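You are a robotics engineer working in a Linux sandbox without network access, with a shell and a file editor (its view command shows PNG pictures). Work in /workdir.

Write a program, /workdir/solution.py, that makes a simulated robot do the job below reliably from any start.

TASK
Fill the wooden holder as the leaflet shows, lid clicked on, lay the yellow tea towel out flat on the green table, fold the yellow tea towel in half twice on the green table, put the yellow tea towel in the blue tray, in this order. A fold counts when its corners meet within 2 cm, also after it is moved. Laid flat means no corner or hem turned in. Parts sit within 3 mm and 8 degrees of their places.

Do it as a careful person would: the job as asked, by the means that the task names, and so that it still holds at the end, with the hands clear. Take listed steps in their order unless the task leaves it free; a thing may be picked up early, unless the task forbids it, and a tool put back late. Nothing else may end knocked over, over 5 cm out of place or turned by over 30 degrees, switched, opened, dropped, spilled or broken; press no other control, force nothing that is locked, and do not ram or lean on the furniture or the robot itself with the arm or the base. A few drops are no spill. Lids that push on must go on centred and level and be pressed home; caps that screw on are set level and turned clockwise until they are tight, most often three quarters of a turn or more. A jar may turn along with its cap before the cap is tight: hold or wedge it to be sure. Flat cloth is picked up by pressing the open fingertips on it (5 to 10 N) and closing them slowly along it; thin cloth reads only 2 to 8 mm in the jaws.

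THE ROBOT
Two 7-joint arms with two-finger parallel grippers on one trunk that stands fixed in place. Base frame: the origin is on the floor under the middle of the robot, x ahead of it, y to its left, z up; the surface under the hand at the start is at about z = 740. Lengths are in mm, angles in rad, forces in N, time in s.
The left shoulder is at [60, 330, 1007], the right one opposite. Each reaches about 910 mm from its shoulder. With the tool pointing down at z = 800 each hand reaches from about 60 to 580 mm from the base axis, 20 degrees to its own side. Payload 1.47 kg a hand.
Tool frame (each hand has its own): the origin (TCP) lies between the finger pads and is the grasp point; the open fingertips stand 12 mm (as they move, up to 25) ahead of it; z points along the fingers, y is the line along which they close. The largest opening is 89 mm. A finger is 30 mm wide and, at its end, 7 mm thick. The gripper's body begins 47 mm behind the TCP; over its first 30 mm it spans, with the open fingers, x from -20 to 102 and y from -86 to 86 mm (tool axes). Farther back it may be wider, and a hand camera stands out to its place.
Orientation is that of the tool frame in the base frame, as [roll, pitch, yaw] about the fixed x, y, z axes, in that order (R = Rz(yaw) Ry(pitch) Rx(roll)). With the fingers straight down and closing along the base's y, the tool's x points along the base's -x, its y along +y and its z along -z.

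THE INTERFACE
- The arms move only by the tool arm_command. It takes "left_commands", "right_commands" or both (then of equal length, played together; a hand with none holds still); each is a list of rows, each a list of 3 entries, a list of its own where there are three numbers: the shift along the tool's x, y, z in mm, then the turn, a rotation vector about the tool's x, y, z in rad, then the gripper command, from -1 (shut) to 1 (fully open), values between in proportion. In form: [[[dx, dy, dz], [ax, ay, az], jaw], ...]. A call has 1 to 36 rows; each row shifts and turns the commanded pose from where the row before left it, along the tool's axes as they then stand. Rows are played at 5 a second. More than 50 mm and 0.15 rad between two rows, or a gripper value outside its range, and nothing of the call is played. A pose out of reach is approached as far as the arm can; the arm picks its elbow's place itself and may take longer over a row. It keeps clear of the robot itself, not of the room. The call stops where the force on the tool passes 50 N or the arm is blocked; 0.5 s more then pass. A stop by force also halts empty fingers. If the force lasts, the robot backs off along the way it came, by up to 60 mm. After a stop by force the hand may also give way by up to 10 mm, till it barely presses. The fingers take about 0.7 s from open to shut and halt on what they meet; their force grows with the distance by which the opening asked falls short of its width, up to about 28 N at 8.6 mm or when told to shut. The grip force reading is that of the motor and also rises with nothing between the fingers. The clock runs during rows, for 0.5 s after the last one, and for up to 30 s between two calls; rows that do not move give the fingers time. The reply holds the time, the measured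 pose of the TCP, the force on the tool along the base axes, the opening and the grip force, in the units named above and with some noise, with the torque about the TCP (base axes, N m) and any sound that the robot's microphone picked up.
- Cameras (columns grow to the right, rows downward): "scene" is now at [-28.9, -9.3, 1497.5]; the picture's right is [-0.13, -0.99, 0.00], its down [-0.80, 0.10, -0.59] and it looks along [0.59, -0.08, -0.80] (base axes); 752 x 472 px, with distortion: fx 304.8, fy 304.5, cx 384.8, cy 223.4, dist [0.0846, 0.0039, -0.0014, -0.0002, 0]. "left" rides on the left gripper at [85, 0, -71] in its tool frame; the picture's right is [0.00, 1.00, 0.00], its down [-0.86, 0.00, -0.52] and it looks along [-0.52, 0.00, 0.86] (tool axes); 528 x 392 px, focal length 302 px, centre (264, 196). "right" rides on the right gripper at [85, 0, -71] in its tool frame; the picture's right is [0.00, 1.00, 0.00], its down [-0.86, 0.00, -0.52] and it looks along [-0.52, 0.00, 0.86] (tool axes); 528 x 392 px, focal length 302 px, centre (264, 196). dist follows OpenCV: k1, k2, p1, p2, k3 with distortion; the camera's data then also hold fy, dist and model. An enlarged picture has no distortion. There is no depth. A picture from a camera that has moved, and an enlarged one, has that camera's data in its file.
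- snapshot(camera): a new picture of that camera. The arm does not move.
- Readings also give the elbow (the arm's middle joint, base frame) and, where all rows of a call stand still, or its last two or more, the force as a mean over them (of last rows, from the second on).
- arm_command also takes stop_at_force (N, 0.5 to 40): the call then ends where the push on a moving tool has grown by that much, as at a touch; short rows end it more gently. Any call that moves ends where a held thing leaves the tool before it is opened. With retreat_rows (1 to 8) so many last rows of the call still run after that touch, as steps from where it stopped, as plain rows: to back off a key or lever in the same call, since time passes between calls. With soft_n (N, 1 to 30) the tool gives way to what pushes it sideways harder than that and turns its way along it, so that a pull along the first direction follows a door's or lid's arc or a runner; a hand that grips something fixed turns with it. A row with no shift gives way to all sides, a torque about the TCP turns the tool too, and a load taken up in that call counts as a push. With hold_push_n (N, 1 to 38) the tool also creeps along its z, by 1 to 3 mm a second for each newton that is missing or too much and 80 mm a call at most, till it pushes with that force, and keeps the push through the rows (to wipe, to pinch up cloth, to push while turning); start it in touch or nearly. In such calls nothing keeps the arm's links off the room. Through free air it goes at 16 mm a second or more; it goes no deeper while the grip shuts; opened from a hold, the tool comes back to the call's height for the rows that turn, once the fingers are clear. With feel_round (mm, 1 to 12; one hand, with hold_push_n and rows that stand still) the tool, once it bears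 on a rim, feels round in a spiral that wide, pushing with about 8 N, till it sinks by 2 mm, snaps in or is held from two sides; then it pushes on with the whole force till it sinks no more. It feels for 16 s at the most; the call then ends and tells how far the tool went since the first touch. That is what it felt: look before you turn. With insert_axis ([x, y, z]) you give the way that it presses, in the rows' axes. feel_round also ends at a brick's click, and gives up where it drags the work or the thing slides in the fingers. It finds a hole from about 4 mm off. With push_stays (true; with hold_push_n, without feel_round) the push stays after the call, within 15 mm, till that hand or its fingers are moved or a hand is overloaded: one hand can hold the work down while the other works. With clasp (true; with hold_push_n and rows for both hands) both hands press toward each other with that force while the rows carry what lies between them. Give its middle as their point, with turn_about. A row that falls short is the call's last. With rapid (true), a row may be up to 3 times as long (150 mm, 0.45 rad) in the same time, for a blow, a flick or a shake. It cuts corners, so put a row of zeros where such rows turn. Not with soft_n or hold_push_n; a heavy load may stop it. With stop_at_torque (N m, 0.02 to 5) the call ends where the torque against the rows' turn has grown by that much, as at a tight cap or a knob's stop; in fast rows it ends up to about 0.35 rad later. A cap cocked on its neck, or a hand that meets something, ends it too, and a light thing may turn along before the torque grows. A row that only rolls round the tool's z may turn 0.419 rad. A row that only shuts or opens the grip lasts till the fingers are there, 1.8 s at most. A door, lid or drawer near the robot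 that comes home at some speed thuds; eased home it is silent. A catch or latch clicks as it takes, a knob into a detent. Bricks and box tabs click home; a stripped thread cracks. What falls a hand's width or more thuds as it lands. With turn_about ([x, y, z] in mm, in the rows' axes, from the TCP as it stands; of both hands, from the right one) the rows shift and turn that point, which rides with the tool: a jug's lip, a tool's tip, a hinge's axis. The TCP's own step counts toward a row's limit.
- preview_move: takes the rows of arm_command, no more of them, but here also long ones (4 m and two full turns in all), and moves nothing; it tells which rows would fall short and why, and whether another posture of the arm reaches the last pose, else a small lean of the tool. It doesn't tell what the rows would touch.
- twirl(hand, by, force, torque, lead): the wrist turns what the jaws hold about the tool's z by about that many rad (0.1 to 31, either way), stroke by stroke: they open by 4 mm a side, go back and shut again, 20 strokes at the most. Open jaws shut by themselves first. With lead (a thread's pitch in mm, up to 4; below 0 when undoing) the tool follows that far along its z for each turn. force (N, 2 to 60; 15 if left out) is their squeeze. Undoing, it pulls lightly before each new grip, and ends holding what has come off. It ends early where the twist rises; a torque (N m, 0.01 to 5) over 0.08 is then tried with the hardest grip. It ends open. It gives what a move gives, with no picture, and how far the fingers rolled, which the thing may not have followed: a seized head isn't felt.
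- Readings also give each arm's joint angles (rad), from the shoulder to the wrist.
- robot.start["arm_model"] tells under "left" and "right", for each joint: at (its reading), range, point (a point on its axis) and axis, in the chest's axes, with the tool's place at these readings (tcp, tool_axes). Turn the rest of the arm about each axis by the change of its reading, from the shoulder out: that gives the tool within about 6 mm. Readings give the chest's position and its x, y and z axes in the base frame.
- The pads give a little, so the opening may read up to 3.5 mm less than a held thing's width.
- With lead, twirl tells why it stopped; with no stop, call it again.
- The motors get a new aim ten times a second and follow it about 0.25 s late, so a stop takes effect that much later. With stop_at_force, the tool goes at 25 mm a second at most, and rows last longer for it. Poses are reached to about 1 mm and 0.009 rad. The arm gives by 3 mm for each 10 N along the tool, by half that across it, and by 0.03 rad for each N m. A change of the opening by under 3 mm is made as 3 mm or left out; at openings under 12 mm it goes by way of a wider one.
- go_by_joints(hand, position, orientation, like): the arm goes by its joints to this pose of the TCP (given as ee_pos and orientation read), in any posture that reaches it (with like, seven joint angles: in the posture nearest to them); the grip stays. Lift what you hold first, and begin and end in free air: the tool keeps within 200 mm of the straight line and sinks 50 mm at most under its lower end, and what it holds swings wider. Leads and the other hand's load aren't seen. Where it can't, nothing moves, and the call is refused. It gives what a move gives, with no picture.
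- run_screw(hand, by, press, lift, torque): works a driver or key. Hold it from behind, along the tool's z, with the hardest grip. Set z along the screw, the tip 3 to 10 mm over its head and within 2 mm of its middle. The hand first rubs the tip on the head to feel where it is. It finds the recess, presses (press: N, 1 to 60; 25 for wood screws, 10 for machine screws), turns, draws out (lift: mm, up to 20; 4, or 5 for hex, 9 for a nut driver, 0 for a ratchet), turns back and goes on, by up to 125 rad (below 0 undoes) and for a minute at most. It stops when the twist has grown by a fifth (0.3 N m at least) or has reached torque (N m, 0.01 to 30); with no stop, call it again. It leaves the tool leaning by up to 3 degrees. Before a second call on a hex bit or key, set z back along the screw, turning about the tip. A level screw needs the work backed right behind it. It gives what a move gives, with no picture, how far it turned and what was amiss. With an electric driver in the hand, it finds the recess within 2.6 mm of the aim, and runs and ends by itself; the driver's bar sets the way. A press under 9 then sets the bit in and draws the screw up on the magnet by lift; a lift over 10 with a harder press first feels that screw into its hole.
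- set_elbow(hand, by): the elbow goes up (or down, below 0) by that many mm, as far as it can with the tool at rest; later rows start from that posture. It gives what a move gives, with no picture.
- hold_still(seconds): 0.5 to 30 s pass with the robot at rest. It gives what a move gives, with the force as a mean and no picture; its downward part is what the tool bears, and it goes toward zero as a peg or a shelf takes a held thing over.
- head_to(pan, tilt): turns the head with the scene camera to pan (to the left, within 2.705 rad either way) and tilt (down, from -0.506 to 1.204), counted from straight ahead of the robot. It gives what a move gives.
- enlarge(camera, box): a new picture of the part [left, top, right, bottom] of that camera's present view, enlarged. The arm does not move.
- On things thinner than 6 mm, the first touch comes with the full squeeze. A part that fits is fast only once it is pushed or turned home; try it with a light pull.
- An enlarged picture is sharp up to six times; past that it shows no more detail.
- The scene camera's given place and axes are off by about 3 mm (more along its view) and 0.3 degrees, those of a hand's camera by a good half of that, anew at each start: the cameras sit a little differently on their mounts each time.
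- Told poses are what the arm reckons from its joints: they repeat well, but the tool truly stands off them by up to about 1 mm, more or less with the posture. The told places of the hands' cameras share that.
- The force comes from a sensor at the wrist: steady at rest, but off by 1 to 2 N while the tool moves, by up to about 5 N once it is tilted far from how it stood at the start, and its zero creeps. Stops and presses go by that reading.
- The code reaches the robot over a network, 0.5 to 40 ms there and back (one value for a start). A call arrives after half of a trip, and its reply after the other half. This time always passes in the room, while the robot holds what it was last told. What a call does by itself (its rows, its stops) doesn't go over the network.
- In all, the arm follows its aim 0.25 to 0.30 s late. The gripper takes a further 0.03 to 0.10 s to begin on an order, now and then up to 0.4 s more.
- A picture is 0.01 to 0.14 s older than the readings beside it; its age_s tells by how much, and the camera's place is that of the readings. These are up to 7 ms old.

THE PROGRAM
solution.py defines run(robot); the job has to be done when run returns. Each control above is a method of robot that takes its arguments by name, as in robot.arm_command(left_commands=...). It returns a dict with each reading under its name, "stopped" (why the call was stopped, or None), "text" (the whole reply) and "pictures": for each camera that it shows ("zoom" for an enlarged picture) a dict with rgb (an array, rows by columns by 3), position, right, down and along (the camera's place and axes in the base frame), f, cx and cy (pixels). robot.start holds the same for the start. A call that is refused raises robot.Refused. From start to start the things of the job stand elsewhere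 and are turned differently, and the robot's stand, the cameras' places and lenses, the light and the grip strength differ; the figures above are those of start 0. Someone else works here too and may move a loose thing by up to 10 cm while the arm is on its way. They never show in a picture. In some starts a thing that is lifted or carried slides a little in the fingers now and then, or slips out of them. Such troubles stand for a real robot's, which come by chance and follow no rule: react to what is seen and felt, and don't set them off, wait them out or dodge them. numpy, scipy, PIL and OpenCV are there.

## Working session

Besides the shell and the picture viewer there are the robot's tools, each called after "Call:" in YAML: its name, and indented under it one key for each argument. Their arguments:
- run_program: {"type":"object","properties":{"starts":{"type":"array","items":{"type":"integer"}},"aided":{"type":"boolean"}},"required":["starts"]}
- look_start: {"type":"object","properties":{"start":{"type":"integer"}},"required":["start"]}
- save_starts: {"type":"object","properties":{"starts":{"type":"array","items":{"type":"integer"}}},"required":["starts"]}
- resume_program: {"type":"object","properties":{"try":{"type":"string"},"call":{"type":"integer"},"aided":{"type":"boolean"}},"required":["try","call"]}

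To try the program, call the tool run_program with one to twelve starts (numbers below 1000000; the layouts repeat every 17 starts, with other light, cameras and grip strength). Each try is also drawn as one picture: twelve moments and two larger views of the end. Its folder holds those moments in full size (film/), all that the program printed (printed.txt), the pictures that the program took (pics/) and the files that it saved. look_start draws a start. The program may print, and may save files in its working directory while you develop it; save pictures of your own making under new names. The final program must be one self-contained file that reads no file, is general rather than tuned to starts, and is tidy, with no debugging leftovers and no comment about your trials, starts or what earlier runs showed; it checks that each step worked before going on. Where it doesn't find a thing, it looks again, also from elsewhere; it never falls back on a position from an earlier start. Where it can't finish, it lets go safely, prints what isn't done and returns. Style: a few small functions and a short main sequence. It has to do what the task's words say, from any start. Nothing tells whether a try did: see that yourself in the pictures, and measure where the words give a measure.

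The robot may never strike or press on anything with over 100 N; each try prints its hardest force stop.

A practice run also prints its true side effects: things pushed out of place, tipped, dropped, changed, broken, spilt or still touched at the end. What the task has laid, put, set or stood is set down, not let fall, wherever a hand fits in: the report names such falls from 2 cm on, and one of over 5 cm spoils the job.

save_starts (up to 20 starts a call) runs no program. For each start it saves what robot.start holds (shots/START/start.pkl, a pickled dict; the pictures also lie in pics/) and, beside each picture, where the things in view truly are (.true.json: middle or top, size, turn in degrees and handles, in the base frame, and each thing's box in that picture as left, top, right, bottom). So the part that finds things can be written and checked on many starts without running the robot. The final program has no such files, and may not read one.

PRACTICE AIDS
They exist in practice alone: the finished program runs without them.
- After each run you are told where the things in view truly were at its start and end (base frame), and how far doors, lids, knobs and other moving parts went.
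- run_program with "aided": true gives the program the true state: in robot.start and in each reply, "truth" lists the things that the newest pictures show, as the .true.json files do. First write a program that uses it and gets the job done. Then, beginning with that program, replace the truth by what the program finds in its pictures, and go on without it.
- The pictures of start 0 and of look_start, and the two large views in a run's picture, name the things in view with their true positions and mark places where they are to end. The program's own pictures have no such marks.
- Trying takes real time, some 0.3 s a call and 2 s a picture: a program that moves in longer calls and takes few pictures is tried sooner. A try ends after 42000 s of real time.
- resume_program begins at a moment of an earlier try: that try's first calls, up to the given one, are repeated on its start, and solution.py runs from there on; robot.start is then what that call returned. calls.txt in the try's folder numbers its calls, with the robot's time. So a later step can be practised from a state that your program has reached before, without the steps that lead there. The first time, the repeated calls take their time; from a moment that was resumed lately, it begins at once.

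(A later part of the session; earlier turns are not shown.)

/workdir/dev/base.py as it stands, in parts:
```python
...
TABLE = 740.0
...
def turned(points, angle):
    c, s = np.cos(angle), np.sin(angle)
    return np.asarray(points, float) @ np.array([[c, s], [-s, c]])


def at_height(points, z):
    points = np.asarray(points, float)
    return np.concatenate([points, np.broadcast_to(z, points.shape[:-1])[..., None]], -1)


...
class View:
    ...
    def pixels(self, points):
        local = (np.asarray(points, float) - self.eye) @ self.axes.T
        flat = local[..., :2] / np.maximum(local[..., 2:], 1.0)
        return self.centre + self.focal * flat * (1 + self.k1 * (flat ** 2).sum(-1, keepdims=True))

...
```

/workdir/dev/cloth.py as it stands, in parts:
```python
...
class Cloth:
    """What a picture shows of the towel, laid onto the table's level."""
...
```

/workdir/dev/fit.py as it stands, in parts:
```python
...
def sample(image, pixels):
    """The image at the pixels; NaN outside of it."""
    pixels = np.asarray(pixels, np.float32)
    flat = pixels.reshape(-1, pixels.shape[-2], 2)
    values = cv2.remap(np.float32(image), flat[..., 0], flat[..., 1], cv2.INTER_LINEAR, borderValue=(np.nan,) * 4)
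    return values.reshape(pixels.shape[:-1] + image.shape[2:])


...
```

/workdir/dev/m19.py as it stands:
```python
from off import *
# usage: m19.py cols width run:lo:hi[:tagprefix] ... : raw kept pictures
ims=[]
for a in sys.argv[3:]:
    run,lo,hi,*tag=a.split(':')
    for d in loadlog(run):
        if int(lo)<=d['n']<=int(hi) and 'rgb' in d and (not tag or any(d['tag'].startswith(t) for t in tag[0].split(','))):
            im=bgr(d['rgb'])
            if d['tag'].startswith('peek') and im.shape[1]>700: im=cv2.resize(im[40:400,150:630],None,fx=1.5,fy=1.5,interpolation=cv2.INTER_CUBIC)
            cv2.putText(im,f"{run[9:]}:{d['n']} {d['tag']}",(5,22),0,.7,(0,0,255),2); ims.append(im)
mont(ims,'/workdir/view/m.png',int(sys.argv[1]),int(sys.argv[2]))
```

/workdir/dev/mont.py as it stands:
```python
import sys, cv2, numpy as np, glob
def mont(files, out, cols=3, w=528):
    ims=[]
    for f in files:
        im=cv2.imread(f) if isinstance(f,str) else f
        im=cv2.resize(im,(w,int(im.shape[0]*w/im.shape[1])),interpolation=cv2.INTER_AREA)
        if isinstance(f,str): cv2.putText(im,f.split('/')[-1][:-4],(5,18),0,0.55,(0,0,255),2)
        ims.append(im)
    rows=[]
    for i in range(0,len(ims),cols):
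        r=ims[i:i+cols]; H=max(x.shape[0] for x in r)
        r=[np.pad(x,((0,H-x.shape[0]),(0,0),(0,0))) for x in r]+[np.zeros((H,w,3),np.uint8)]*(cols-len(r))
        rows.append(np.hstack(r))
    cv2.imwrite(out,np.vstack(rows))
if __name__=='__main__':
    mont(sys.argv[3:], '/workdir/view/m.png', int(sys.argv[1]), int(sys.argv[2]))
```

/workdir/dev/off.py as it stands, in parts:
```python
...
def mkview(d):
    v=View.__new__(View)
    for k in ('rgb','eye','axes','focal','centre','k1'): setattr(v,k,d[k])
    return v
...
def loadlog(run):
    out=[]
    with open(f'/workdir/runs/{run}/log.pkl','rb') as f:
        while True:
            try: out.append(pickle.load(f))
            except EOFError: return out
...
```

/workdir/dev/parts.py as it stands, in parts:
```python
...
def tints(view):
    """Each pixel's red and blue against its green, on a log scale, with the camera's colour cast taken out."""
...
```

```bash
cd /workdir; grep -v ASTRAY runs/087_start9/notes.txt | cut -c1-290
```

```text
[2 7s] CASE 322 -58 0 200
[3 12s] start None [] [-0.4 -1.5  1.4  2.6  1.3  1.1  1.8] [ 0.3 -0.8  0.6  3.   0.1  0.5 -0.8] [-194.  178. 1038.]
[4 14s] elbow None [] [-0.1 -0.7  1.3  2.7  0.5  0.5  2.3] [ 0.3 -0.8  0.6  3.   0.1  0.5 -0.8] [-113.  257. 1238.]
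[5 19s] under None [] [-0.3 -1.7  2.1  2.5  1.7  0.5  2. ] [ 0.6  0.2  0.3  2.8 -2.1  0.8  1.4] [-200.  195.  956.]
[7 22s] shut None [] [-0.2 -1.7  1.9  2.6  1.7  0.8  2. ] [ 0.6 -0.   0.3  2.9 -1.9  0.5  1.2] [-216.  229.  957.]
[8 24s] stuck None ["left w 3 (row 3: the arm would meet the robot's body; short by 5.0 mm and 0.017 rad)"] [-0.3 -1.6  1.8  2.6  1.6  0.9  1.8] [ 0.5 -0.1  0.2  2.9 -1.7  0.3  0.7] [-197.  182.  983.]
[9 24s] elbow None ['left w 1'] [-0.3 -1.6  1.8  2.6  1.6  0.9  1.8] [ 0.5 -0.1  0.2  2.9 -1.7  0.3  0.7] [-197.  183.  983.]
[10 25s] lift None ["left w 1 (row 1: the arm would meet the robot's body; short by 9.0 mm and 0.035 rad)"] [-0.3 -1.6  1.8  2.6  1.6  0.9  1.8] [ 0.4 -0.1  0.2  2.9 -1.6  0.3  0.6] [-197.  183.  983.]
[14 34s] CASE 322 -58 0.15 0
[15 40s] start None [] [-0.4 -0.9  1.3  2.6  0.9  0.8  1.9] [ 0.3 -0.7  0.5  2.9  0.1  0.6 -0.9] [-137.  202. 1189.]
[16 44s] under None [] [-1.  -0.8  2.4  2.6  1.1 -0.2  2. ] [ 0.5  0.2  0.2  2.8 -2.2  0.6  1.3] [ -45.  110. 1178.]
[18 48s] shut None [] [-0.6 -0.8  2.   2.7  1.   0.1  2.1] [ 0.5 -0.1  0.2  2.9 -1.8  0.3  0.9] [ -92.  166. 1203.]
[19 52s] lift None [] [-1.2 -0.6  1.8  2.2  0.7  0.9  1.8] [ 0.7 -0.1 -0.2  2.5 -0.1  0.7 -1. ] [  42.  160. 1251.]
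[22 58s] CASE 322 -40 0 0
[23 63s] start None [] [-0.3 -1.5  1.3  2.6  1.3  1.1  1.7] [ 0.3 -0.7  0.7  3.   0.1  0.5 -0.8] [-200.  187. 1035.]
[24 67s] under None [] [-0.3 -1.7  2.1  2.6  1.8  0.6  2. ] [ 0.6  0.2  0.3  2.8 -2.1  0.8  1.4] [-205.  213.  940.]
[26 71s] shut None [] [-0.2 -1.6  2.   2.7  1.7  0.7  2. ] [ 0.6 -0.   0.3  2.9 -1.9  0.6  1.1] [-218.  227.  986.]
[27 72s] stuck None ["left w 4 (row 4: the arm would meet the robot's body; short by 11.0 mm and 0.052 rad)"] [-0.4 -1.6  1.8  2.6  1.6  0.9  1.7] [ 0.5 -0.1  0.2  2.8 -1.5  0.3  0.5] [-196.  178. 1000.]
[28 73s] elbow None ['left w 1'] [-0.4 -1.6  1.8  2.6  1.6  0.9  1.7] [ 0.5 -0.1  0.2  2.8 -1.5  0.3  0.5] [-196.  179. 1000.]
[29 74s] lift None ["left w 1 (row 1: the arm would meet the robot's body; short by 11.0 mm and 0.052 rad)"] [-0.4 -1.6  1.8  2.6  1.6  0.9  1.7] [ 0.4 -0.1  0.2  2.8 -1.4  0.3  0.4] [-196.  179. 1000.]
[33 82s] CASE 372 -58 0.15 0
[34 86s] start None [] [-0.6 -1.   1.4  2.4  1.1  0.9  1.7] [ 0.2 -0.5  0.5  2.8  0.   0.5 -0.9] [-117.  146. 1160.]
[35 90s] under None [] [-0.9 -1.1  2.2  2.4  1.8  0.2  1.4] [ 0.1  0.3  0.5  2.7 -2.2  0.6  1.1] [ -81.   87. 1106.]
[37 94s] shut None [] [-0.7 -0.9  2.   2.5  1.3  0.2  1.7] [ 0.1  0.   0.5  2.8 -1.9  0.3  0.9] [ -88.  128. 1168.]
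[38 97s] lift None [] [-1.3 -0.8  1.8  2.   0.8  1.   1.6] [ 0.1  0.1  0.3  2.3 -0.1  0.7 -1.1] [  62.  111. 1209.]
[41 103s] CASE 422 -58 0.15 0
[42 108s] start None [] [-0.8 -0.9  1.5  2.4  0.9  0.8  1.7] [ 0.1 -0.3  0.5  2.7 -0.1  0.4 -0.9] [ -61.  136. 1197.]
[43 112s] under None [] [-1.1 -1.1  2.2  2.3  1.8  0.2  1.3] [-0.3  0.5  0.8  2.6 -2.2  0.7  0.9] [ -35.   64. 1102.]
[45 115s] shut None [] [-0.9 -1.   2.   2.4  1.4  0.3  1.6] [-0.4  0.2  0.9  2.6 -1.9  0.4  0.7] [ -54.   99. 1156.]
[46 118s] lift None [] [-1.5 -0.9  1.9  1.8  0.9  1.1  1.6] [-0.6  0.4  1.1  2.1 -0.5  0.8 -0.8] [ 101.   96. 1186.]
[50 126s] CASE 272 -55 0 0
[51 131s] start None [] [-0.2 -1.7  1.3  2.6  1.2  1.3  1.9] [ 0.6 -1.   0.6  3.1  0.2  0.7 -0.7] [-217.  221.  995.]
[52 136s] under None [] [-0.1 -1.7  2.1  2.6  1.6  0.7  2.2] [ 1.1  0.1  0.   2.9 -1.9  0.8  1.4] [-223.  260.  945.]
[54 141s] shut None [] [-0.  -1.6  1.9  2.7  1.5  0.8  2.2] [ 1.1 -0.1  0.   3.  -1.7  0.6  1.2] [-233.  278.  989.]
[55 145s] lift None [] [-0.9 -0.8  1.6  2.3  0.9  1.   1.7] [ 1.2 -0.2 -0.6  2.6 -0.3  0.7 -0.8] [ -29.  136. 1214.]
[59 153s] CASE 372 -20 0 0
[60 158s] start None [] [-0.5 -1.2  1.4  2.6  1.2  0.8  1.7] [ 0.1 -0.5  0.8  2.8 -0.   0.4 -0.7] [-158.  167. 1127.]
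[61 163s] under None [] [-1.1 -0.9  2.4  2.7  0.7 -0.4  2.5] [ 0.3  0.3  0.5  2.7 -2.1  0.8  1.2] [ -26.   87. 1155.]
[63 167s] shut None [] [-0.9 -0.7  2.2  2.8  0.7 -0.2  2.4] [ 0.3  0.1  0.5  2.7 -1.9  0.6  1.1] [ -40.  138. 1212.]
[64 170s] lift None [] [-1.5 -0.4  2.   2.1  0.4  0.8  1.8] [ 0.1  0.1  0.4  2.2 -0.2  0.7 -1. ] [  97.  194. 1269.]
[67 177s] CASE 422 0 0 0
[68 182s] start None [] [-0.6 -0.9  1.4  2.6  1.1  0.6  1.6] [-0.2 -0.3  0.9  2.7 -0.2  0.3 -0.6] [ -96.  157. 1192.]
[69 187s] under None ['left w 13 (row 13: the arm would meet the other arm; short by 11.0 mm and 0.087 rad)'] [-1.7 -0.7  2.7  2.6  0.8 -0.6  1.9] [-0.   0.5  0.7  2.5 -2.2  0.9  1.1] [ 103.  113. 1206.]
[71 190s] shut None [] [-1.5 -0.6  2.6  2.7  1.  -0.5  1.8] [-0.1  0.3  0.8  2.6 -1.9  0.7  0.9] [  68.  137. 1233.]
[72 194s] lift None [] [-1.6 -0.7  1.9  2.   0.7  0.9  1.6] [-0.4  0.5  1.   2.  -0.6  0.9 -0.7] [ 110.  133. 1224.]
```

```bash
cd /workdir; for d in runs/085_* runs/071_start140; do grep -E "^\[.*\] side|PINCHED left\+right 36|BALANCE" $d/notes.txt | awk -v d=${d:14} '/ side /{s=s" "$4; for(i=5;i<=NF;i++){ if ($i ~ /^\[\[/) break; s=s" "$i}} /PINCHED/{p=$0; n=0; sub(/.*ok/,"",p)} /BALANCE/{n++; if(n<=2){b=b" | "$4" "$6" "$7" "$9$10$11$12$13$14$15}; if(n==2){print d,$1,p,b; print "      ",s; s="";b=""}}' ; done | cut -c1-230; python3 dev/m19.py 4 450 085_start148:422:449 085_start159:404:431:bal,obs
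```

```text
148 [437  [2.0, 2.3] [-1.57  0.   -0.  ] [1.57 0.   0.  ]  | left 152.0 -182.0 [-180.147.]out[3.34.]z | right 170.0 -158.0 [160.-156.]out[38.12.]z
        left [557.41 57.63] [-4.73 8.77] 1.57 right [ 557.94 -249.82] [-0.58 -2.53] -1.57
148 [519  [2.3, 2.0] [-1.6  0.   0. ] [ 1.54  0.   -0.  ]  | left 169.0 -173.0 [163.-168.]out[5.38.] | right 182.0 -159.0 [-151.177.]out[36.-5.]z[5.
        left [565.07 59.42] [-8.42 8.25] 1.54 right [ 555.29 -248.14] [-3.99 -5.35] -1.6
149 [413  [2.8, 2.8] [-1.54 -0.   -0.  ] [ 1.6 -0.  -0. ]  | left 162.0 -161.0 [158.-157.]out[20.24.]z | right 158.0 -159.0 [-160.158.]out[24.23.]z[1.
        left [502.47 11. ] [-2.2 5.98] 1.6 right [ 512.35 -302.84] [0.66 1.18] -1.54
151 [406  [2.4, 2.4] [-1.57 -0.   -0.05] [ 1.57 -0.   -0.  ]  | left 156.0 -156.0 [155.-158.]out[23.23.]z | right 157.0 -158.0 [-154.158.]out[25.26.]z[9.
        left [654.74 -24.6 ] [5.99 7.56] 1.57 right [ 655.58 -336.57] [3.95 2.47] -1.57
155 [309  [2.4, 2.4] [-1.73  0.   -0.01] [ 1.41 -0.   -0.  ]  | left 160.0 -158.0 [-157.159.]out[21.26.]z[1. | right 159.0 -158.0 [157.-159.]out[24.23.]z
        left [658.56 106.64] [-0.31 5.76] 1.41 right [ 609.17 -203.15] [-1.76 0.03] -1.73
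159 [419  [2.4, 2.4] [-1.55  0.   -0.01] [1.59 0.   0.  ]  | left 162.0 -158.0 [161.-154.]out[17.29.]z | right 180.0 -157.0 [-150.171.]out[31.11.]z[
        left [502.95 88.77] [0.38 3.96] 1.59 right [ 507.41 -222.48] [-4.99 -2.43] -1.56
159 [559  [2.4, 2.4] [-1.57  0.    0.01] [ 1.57 -0.01  0.  ]  | left 159.0 -159.0 [160.-158.]out[19.20.]z | right 159.0 -159.0 [-153.157.]out[27.26.]z[1.
        left [505.7 89.87] [1.53 3.76] 1.57 right [ 505.52 -222.8 ] [-1.31 -2.51] -1.57
160 [420  [2.8, 2.8] [-1.56 -0.   -0.01] [ 1.58 -0.    0.  ]  | left 161.0 -162.0 [158.-162.]out[19.18.]z | right 158.0 -161.0 [-155.160.]out[23.26.]z[8.
        left [559.75 125.29] [-1.16 8.85] 1.58 right [ 562.69 -185.66] [-4.13 -0.03] -1.56
160 [593  [2.8, 2.5] [-1.57 -0.01 -0.  ] [ 1.58  0.   -0.  ]  | left 161.0 -161.0 [-159.159.]out[18.21.]z[3. | right 159.0 -163.0 [161.-160.]out[26.23.]z
        left [558.98 125.21] [-0.88 8.8 ] 1.57 right [ 560.19 -186.67] [-3.9 1.18] -1.57
161 [438  [2.5, 2.8] [-1.57 -0.   -0.  ] [ 1.57 -0.    0.  ]  | left 156.0 -163.0 [-158.158.]out[21.17.]z[8. | right 158.0 -155.0 [159.-156.]out[24.28.]z
        left [501.94 156.94] [5.34 5.03] 1.57 right [ 501.09 -154.98] [ 4.97 -1.24] -1.57
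161 [618  [2.8, 2.8] [-1.6  0.  -0. ] [ 1.54  0.   -0.  ]  | left 157.0 -161.0 [-158.159.]out[30.20.]z[5. | right 157.0 -158.0 [159.-158.]out[21.29.]z
        left [506.81 157.43] [4.52 2.75] 1.55 right [ 499.38 -155.67] [6.17 1.22] -1.59
162 [343  [2.9, 2.9] [-1.56  0.    0.01] [ 1.58  0.   -0.  ]  | left 157.0 -160.0 [156.-156.]out[25.18.]z | right 163.0 -160.0 [-156.156.]out[20.24.]z[1.
        left [651.87 17.47] [3.69 6.46] 1.58 right [ 655.33 -293.02] [ 0.45 -1.4 ] -1.56
163 [299  [2.4, 2.4] [-1.55 -0.   -0.  ] [ 1.59 -0.   -0.  ]  | left 159.0 -163.0 [-162.158.]out[21.29.]z[1. | right 163.0 -158.0 [159.-157.]out[19.20.]z
        left [661.92 5.47] [-2.06 1.33] 1.59 right [ 667.28 -303.91] [-6.52 -6.61] -1.55
140 [351  [2.8, 2.5] [-1.58  0.   -0.  ] [ 1.56 -0.   -0.  ]  | left 159.24 -158.47 [158.-153.]out[8.29.] | right 174.28 -155.97 [-144.174.]out[35.12.]z[1.
        left [656.39 158.79] [3.73 6.38] 1.56 right [ 652.86 -151.34] [-4.43 -5.11] -1.58
140 [575  [2.8, 2.5] [-1.57  0.   -0.  ] [ 1.57  0.   -0.  ]  | left 155.34 -161.37 [154.-154.]out[6.33.] | right 174.28 -147.18 [-133.174.]out[34.9.]z[4.
        left [655.37 154.02] [4.32 8.77] 1.57 right [ 654.72 -155.23] [-6.28 -5.02] -1.57
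```

View /workdir/view/m.png

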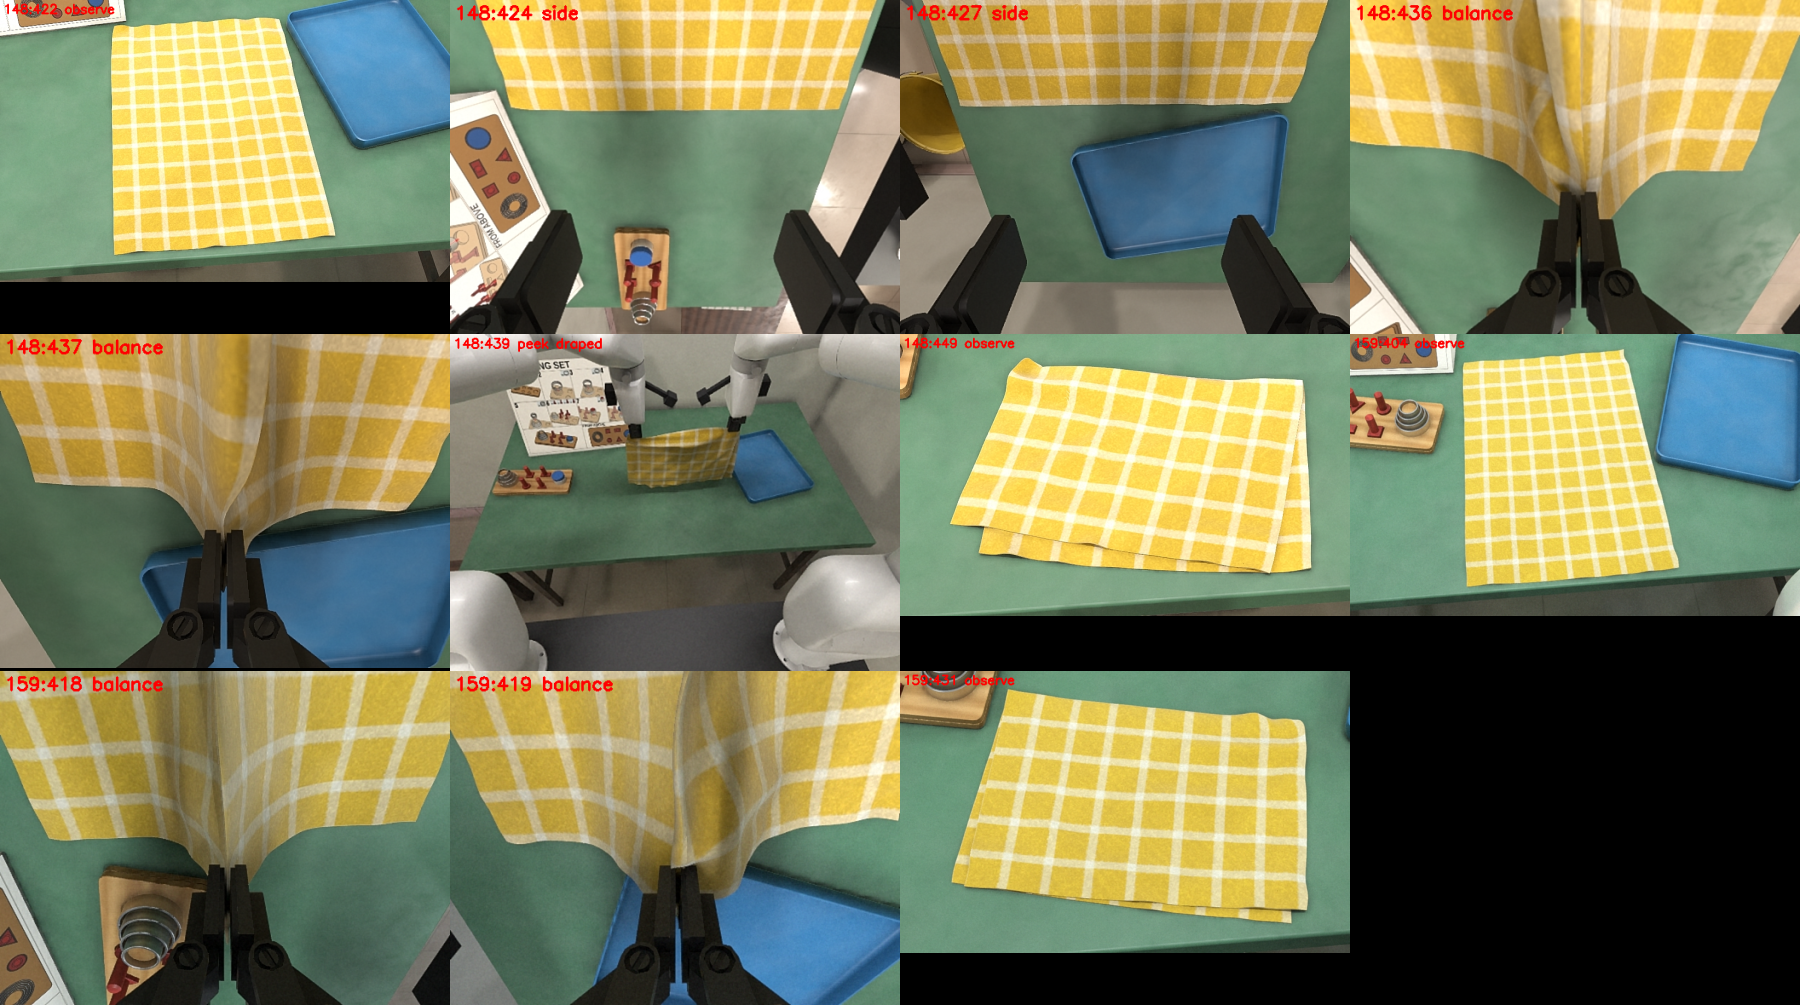

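```bash
cd /workdir; cat > dev/m53.py <<'E'
from off import *
import off
off.note=lambda *a:None
for run in sorted(glob.glob('/workdir/runs/085_*')+glob.glob('/workdir/runs/071_*')):
    run=os.path.basename(run); L=loadlog(run)
    for i,d in enumerate(L):
        if d['tag']=='side':
            C=np.array(d['truth']['own_corners'],float)[:,:2]; xy=d['xy']; o,al=turned(C-xy,-d['outward']).T
            own=o>-100
            if np.ptp(al[own])<400: continue
            hand='left' if d['outward']>0 else 'right'; s=np.sign(-d['outward'])
            b=next((e for e in L[i:i+5] if e['tag']=='balance' and e['hand']==hand),None)
            if b is None: continue
            o2,a2=turned(np.array(b['truth']['own_corners'],float)[:,:2]-b['xy'],-b['outward']).T
            view=mkview(d); cloth=Cloth(view,xy-290,xy+290)
            depth, along = turned(cloth.grid.xy[cloth.mask] - xy, -d['outward']).T
            hem = depth[abs(along) < 15].max(); band = along[(depth < hem - 20) & (depth > hem - 70)]
            mid,length=band.mean(),np.sqrt(12)*band.std()
            aim=turned(b['xy']-xy,-d['outward'])[1]
            u=np.arange(-length/2+4,length/2-4); P=np.stack(np.meshgrid(hem-np.arange(12,60,2),mid+u,indexing='ij'),-1)
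            pr=sample(tints(view)[1],view.pixels(at_height(xy+turned(P,d['outward']),TABLE+1))).mean(0); pr-=pr.mean()
            per=np.arange(30,55,.05); P0=per[np.argmax([abs((pr*np.exp(2j*np.pi*u/p)).sum()) for p in per])]
            w=pr*np.exp(2j*np.pi*u/P0); n=int(2*P0); m=len(u)//2
            a,c,e=w[:n].sum(),w[m-n//2:m+n//2].sum(),w[-n:].sum()
            d1,d2=np.angle(c/a)*P0/2/np.pi,np.angle(c/e)*P0/2/np.pi
            print(run[9:],d['n'],hand[0],'len %d/%d'%(np.ptp(al[own]),length),'aim-true %5.1f'%(s*(aim-al[own].mean())),'mid-true %4.1f'%(s*(mid-al[own].mean())),'per %.1f'%P0,'mat %4.1f'%(s*(d1+d2)/2),'aim-mat %5.1f'%(s*(aim-mid-(d1+d2)/2)),'in %d'%(o[own].mean()-turned(b['xy']-xy,-d['outward'])[0]),'uneven %d'%(s*a2[o2>-100].sum()))
E
python3 dev/m53.py
```

```text
132 603 l len 453/457 aim-true  -1.9 mid-true -2.4 per 39.8 mat  1.2 aim-mat  -0.7 in 19 uneven 0
132 606 r len 449/457 aim-true   0.5 mid-true  0.4 per 39.6 mat  1.3 aim-mat  -1.3 in 25 uneven -3Traceback (most recent call last):
  File "/workdir/dev/m53.py", line 10, in <module>
    if np.ptp(al[own])<400: continue
       ~~~~~~^^^^^^^^^
    return _methods._ptp(a, axis=axis, out=out, **kwargs)
           ~~~~~~~~~~~~~^^^^^^^^^^^^^^^^^^^^^^^^^^^^^^^^^
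    umr_maximum(a, axis, None, out, keepdims),
    ~~~~~~~~~~~^^^^^^^^^^^^^^^^^^^^^^^^^^^^^^
ValueError: zero-size array to reduction operation maximum which has no identity
```

```bash
cd /workdir; sed -i 's/if np.ptp(al\[own\])<400/if own.sum()!=2 or np.ptp(al[own])<400/' dev/m53.py; python3 dev/m53.py
```

```text
132 603 l len 453/457 aim-true  -1.9 mid-true -2.4 per 39.8 mat  1.2 aim-mat  -0.7 in 19 uneven 0
132 606 r len 449/457 aim-true   0.5 mid-true  0.4 per 39.6 mat  1.3 aim-mat  -1.3 in 25 uneven -3
135 585 l len 453/459 aim-true  -2.9 mid-true -3.5 per 39.8 mat  1.1 aim-mat  -0.5 in 24 uneven 1
135 588 r len 449/458 aim-true   0.6 mid-true  0.4 per 39.9 mat  1.1 aim-mat  -1.0 in 22 uneven 0
136 395 l len 454/459 aim-true   0.2 mid-true  1.6 per 39.9 mat  0.8 aim-mat  -2.1 in 26 uneven -2
136 398 r len 455/457 aim-true  -0.3 mid-true -0.7 per 39.6 mat  0.8 aim-mat  -0.3 in 25 uneven 0
136 569 l len 453/459 aim-true   1.7 mid-true  1.6 per 39.8 mat  1.2 aim-mat  -1.1 in 25 uneven -3
136 572 r len 447/453 aim-true   2.2 mid-true -0.3 per 39.3 mat  2.5 aim-mat  -0.0 in 22 uneven 2
139 310 l len 452/456 aim-true  -0.3 mid-true -1.0 per 39.6 mat  1.5 aim-mat  -0.8 in 26 uneven 0
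139 313 r len 454/461 aim-true  -2.9 mid-true -1.3 per 40.0 mat  2.0 aim-mat  -3.5 in 21 uneven 0
139 525 l len 455/456 aim-true  -0.6 mid-true -1.2 per 39.6 mat  0.9 aim-mat  -0.2 in 25 uneven 0
139 528 r len 448/459 aim-true   0.4 mid-true  0.2 per 40.0 mat  1.2 aim-mat  -1.0 in 16 uneven -3
140 338 l len 451/457 aim-true   2.4 mid-true  2.4 per 39.6 mat  1.5 aim-mat  -1.5 in 22 uneven -4
140 341 r len 453/462 aim-true  -7.1 mid-true -4.5 per 40.1 mat  1.5 aim-mat  -4.0 in 20 uneven 29
140 562 l len 449/458 aim-true   3.8 mid-true  2.6 per 39.6 mat  1.6 aim-mat  -0.4 in 21 uneven 0
140 565 r len 452/464 aim-true  -7.7 mid-true -5.2 per 40.0 mat  1.6 aim-mat  -4.1 in 20 uneven 41
141 390 l len 445/457 aim-true   2.4 mid-true  1.6 per 39.8 mat  1.1 aim-mat  -0.3 in 24 uneven 0
141 393 r len 456/458 aim-true  -0.2 mid-true -0.1 per 39.7 mat  0.6 aim-mat  -0.7 in 23 uneven 0
141 610 l len 451/459 aim-true   3.2 mid-true  3.7 per 40.0 mat  0.8 aim-mat  -1.3 in 23 uneven -1
141 613 r len 455/457 aim-true  -0.6 mid-true  0.1 per 39.6 mat  1.0 aim-mat  -1.7 in 23 uneven 1
142 339 l len 454/455 aim-true   1.7 mid-true -0.6 per 39.5 mat  1.4 aim-mat   0.8 in 23 uneven 0
142 342 r len 451/457 aim-true   1.5 mid-true  0.2 per 39.7 mat  1.3 aim-mat   0.0 in 24 uneven 0
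143 380 l len 450/457 aim-true   2.4 mid-true  1.2 per 40.1 mat -0.1 aim-mat   1.4 in 25 uneven -1
143 383 r len 446/448 aim-true   1.2 mid-true -3.6 per 39.8 mat  0.8 aim-mat   4.0 in 23 uneven -1
143 670 l len 456/460 aim-true  -1.9 mid-true -0.1 per 40.0 mat  0.6 aim-mat  -2.3 in 24 uneven 0
143 673 r len 442/451 aim-true   2.6 mid-true -1.3 per 39.0 mat  4.9 aim-mat  -0.9 in 29 uneven 0
144 504 l len 453/461 aim-true   0.3 mid-true  1.7 per 39.9 mat  1.4 aim-mat  -2.8 in 23 uneven -1
144 507 r len 453/463 aim-true  -1.3 mid-true  2.0 per 40.2 mat  1.6 aim-mat  -4.8 in 25 uneven 0
144 753 l len 451/460 aim-true  -2.5 mid-true -0.2 per 40.0 mat  0.9 aim-mat  -3.2 in 20 uneven 1
144 756 r len 451/461 aim-true   0.9 mid-true  2.6 per 39.9 mat  1.2 aim-mat  -2.9 in 26 uneven 0
147 462 l len 448/453 aim-true   2.9 mid-true  0.8 per 39.2 mat  2.1 aim-mat   0.0 in 28 uneven 0
147 465 r len 453/454 aim-true   0.6 mid-true -1.0 per 39.4 mat  1.6 aim-mat  -0.0 in 27 uneven 2
147 720 l len 446/451 aim-true   3.3 mid-true  1.0 per 39.9 mat -1.8 aim-mat   4.1 in 20 uneven -4
147 723 r len 443/447 aim-true   5.9 mid-true  0.2 per 38.9 mat -1.8 aim-mat   7.6 in 31 uneven -1
148 424 l len 453/460 aim-true  -1.6 mid-true -1.2 per 39.9 mat  0.8 aim-mat  -1.1 in 21 uneven 32
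148 427 r len 450/462 aim-true  -0.4 mid-true  1.3 per 40.0 mat  1.2 aim-mat  -2.9 in 22 uneven 4
148 506 l len 452/461 aim-true  -3.4 mid-true -2.1 per 39.8 mat  1.2 aim-mat  -2.6 in 22 uneven 4
148 509 r len 449/461 aim-true  -0.9 mid-true  0.2 per 40.2 mat  1.0 aim-mat  -2.0 in 15 uneven 26
149 400 l len 454/462 aim-true  -2.1 mid-true -0.3 per 40.2 mat  0.6 aim-mat  -2.4 in 21 uneven 0
149 403 r len 455/458 aim-true   0.3 mid-true  0.6 per 39.6 mat  1.1 aim-mat  -1.4 in 25 uneven -1
151 393 l len 450/452 aim-true   1.8 mid-true -1.2 per 39.4 mat  0.7 aim-mat   2.3 in 24 uneven 3
151 396 r len 451/456 aim-true  -2.4 mid-true -2.5 per 39.7 mat  1.6 aim-mat  -1.5 in 25 uneven 3
155 296 l len 449/455 aim-true   1.0 mid-true -1.1 per 39.5 mat  2.0 aim-mat   0.1 in 24 uneven -1
155 299 r len 455/457 aim-true   1.6 mid-true  1.3 per 39.7 mat  1.3 aim-mat  -0.9 in 22 uneven -1
159 406 l len 453/459 aim-true   1.0 mid-true  1.2 per 39.9 mat  0.6 aim-mat  -0.9 in 23 uneven -6
159 409 r len 446/463 aim-true  -0.9 mid-true  1.9 per 39.9 mat  1.5 aim-mat  -4.3 in 22 uneven 20
159 546 l len 455/459 aim-true   1.8 mid-true  2.1 per 39.8 mat  0.8 aim-mat  -1.1 in 22 uneven -1
159 549 r len 448/459 aim-true  -4.0 mid-true -2.3 per 40.0 mat  1.3 aim-mat  -3.1 in 23 uneven 3
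160 407 l len 454/462 aim-true  -3.2 mid-true -0.8 per 39.9 mat  1.0 aim-mat  -3.4 in 20 uneven 3
160 410 r len 451/458 aim-true  -3.9 mid-true -3.5 per 39.7 mat  1.5 aim-mat  -1.9 in 23 uneven 4
160 580 l len 452/459 aim-true  -1.9 mid-true -0.4 per 39.9 mat  1.0 aim-mat  -2.6 in 21 uneven 0
160 583 r len 453/458 aim-true  -4.1 mid-true -3.7 per 39.6 mat  1.7 aim-mat  -2.1 in 23 uneven 1
161 425 l len 444/452 aim-true   6.3 mid-true  3.0 per 39.4 mat  3.3 aim-mat   0.0 in 21 uneven 0
161 428 r len 453/455 aim-true  -0.2 mid-true -2.0 per 39.5 mat  0.5 aim-mat   1.3 in 24 uneven 3
161 605 l len 451/456 aim-true   3.6 mid-true  1.7 per 39.5 mat  1.5 aim-mat   0.4 in 24 uneven 0
161 608 r len 449/453 aim-true   2.6 mid-true -0.7 per 39.1 mat  1.6 aim-mat   1.7 in 27 uneven 1
162 330 l len 447/455 aim-true   3.6 mid-true  2.4 per 39.3 mat  1.5 aim-mat  -0.2 in 22 uneven 0
162 333 r len 451/462 aim-true  -0.1 mid-true  1.6 per 40.2 mat  1.5 aim-mat  -3.2 in 21 uneven 0
163 286 l len 453/460 aim-true  -0.7 mid-true  2.1 per 39.8 mat  1.0 aim-mat  -3.7 in 25 uneven 3
163 289 r len 451/456 aim-true   0.7 mid-true  0.4 per 39.6 mat  1.5 aim-mat  -1.1 in 18 uneven 1
```

```bash
cd /workdir; python3 dev/m28.py 8 0.45 085_start153 085_start157
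```

```text
(no output)
```

View /workdir/view/m.png

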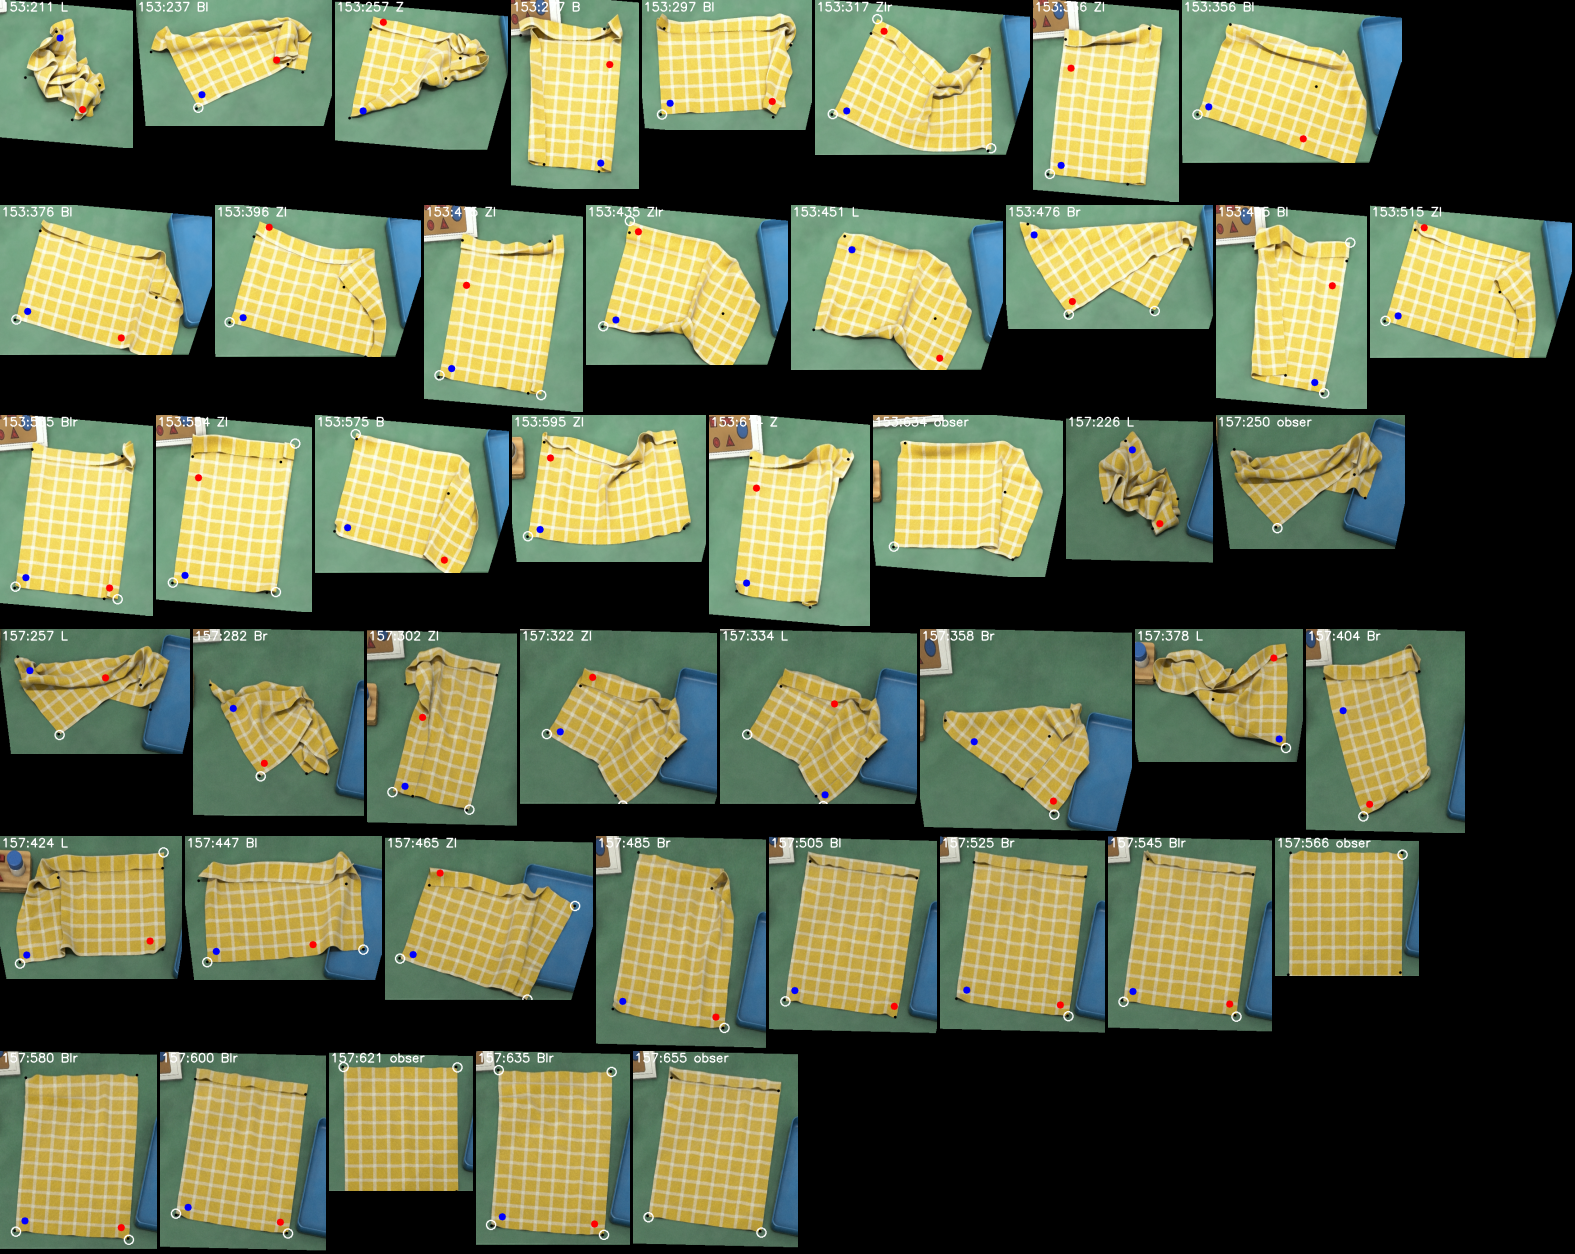

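```bash
cd /workdir; for d in runs/085_* runs/071_*; do grep -A3 "SLID" $d/notes.txt | grep -E "OBSERVE|folded\? 0" | sed -e 's/ \[\[.*open/ open/' -e 's/diag.*//' | awk -v d=${d:14} '/OBSERVE/{o=$0} /folded/{sub(/\] \[0.*open/,"] open",o); print d,o,$5,$6,$7,$8,$9,$10}' | cut -c1-200; done; python3 dev/m19.py 4 450 085_start157:580:580 085_start157:635:635 085_start154:217:231:obs 085_start154:406:420:obs 085_start154:475:489:obs 085_start154:542:556:obs 085_start154:648:648
```

```text
154 [420 794s] OBSERVE area 131 [310. 353. 290. 453.] open 0.89 top 769.0 sides [300. 450. 310. 338.]  False [0.66, 0.51, 0.2, 0.58] 1126.56
154 [489 955s] OBSERVE area 137 [315. 400. 305. 450.] open 0.94 top 765.0 sides [316. 451. 306. 402.]  False [0.74, 0.12, 0.22, 0.46] 865.62
154 [556 1119s] OBSERVE area 145 [308. 433. 313. 455.] open 0.98 top 759.0 sides [313. 453. 305. 441.]  False [0.68, 0.21, 0.56, 0.6] 475.0
154 [648 1366s] OBSERVE area 133 [311. 452. 296. 385.] open 0.9 top 779.0 sides [303. 451. 312. 341.]  False [0.23, 0.56, 0.6, 0.04] 2606.25
157 [580 1224s] OBSERVE area 141 [313. 453. 308. 423.] open 0.97 top 757.0 sides [316. 455. 309. 427.]  False [0.71, 0.68, 0.31, 0.16] 79.69
157 [635 1360s] OBSERVE area 141 [310. 449. 310. 425.] open 0.99 top 756.0 sides [313. 455. 310. 433.]  False [0.44, 0.55, 0.66, 0.65] 40.62
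161 [370 661s] OBSERVE area 141 [313. 460. 314. 417.] open 0.97 top 757.0 sides [314. 456. 315. 417.]  False [0.71, 0.71, 0.44, 0.61] 21.88
132 [529 1126s] OBSERVE area 142 [312. 453. 309. 425.] open 0.97 top 766.0 sides [311. 452. 310. 417.]  False [0.7, 0.67, 0.43, 0.24] 846.88
135 [509 896s] OBSERVE area 139 [315. 428. 316. 427.] open 0.93 top 754.0 sides [316. 385. 295. 406.]  False [0.74, 0.7, 0.59, 0.57] 0.0
136 [338 566s] OBSERVE area 134 [317. 443. 318. 406.] open 0.91 top 764.0 sides [311. 409. 318. 370.]  False [0.65, 0.68, 0.43, 0.65] 350.0
137 [629 1292s] OBSERVE area 138 [315. 447. 294. 415.] open 0.94 top 768.0 sides [318. 446. 297. 399.]  False [0.77, 0.78, 0.4, 0.16] 1353.12
137 [718 1504s] OBSERVE area 126 [314. 388. 310. 391.] open 0.87 top 768.0 sides [316. 389. 311. 392.]  False [0.78, 0.74, 0.49, 0.35] 2495.31
144 [448 680s] OBSERVE area 142 [316. 452. 313. 429.] open 0.97 top 757.0 sides [311. 450. 317. 424.]  False [0.69, 0.69, 0.28, 0.31] 195.31
```

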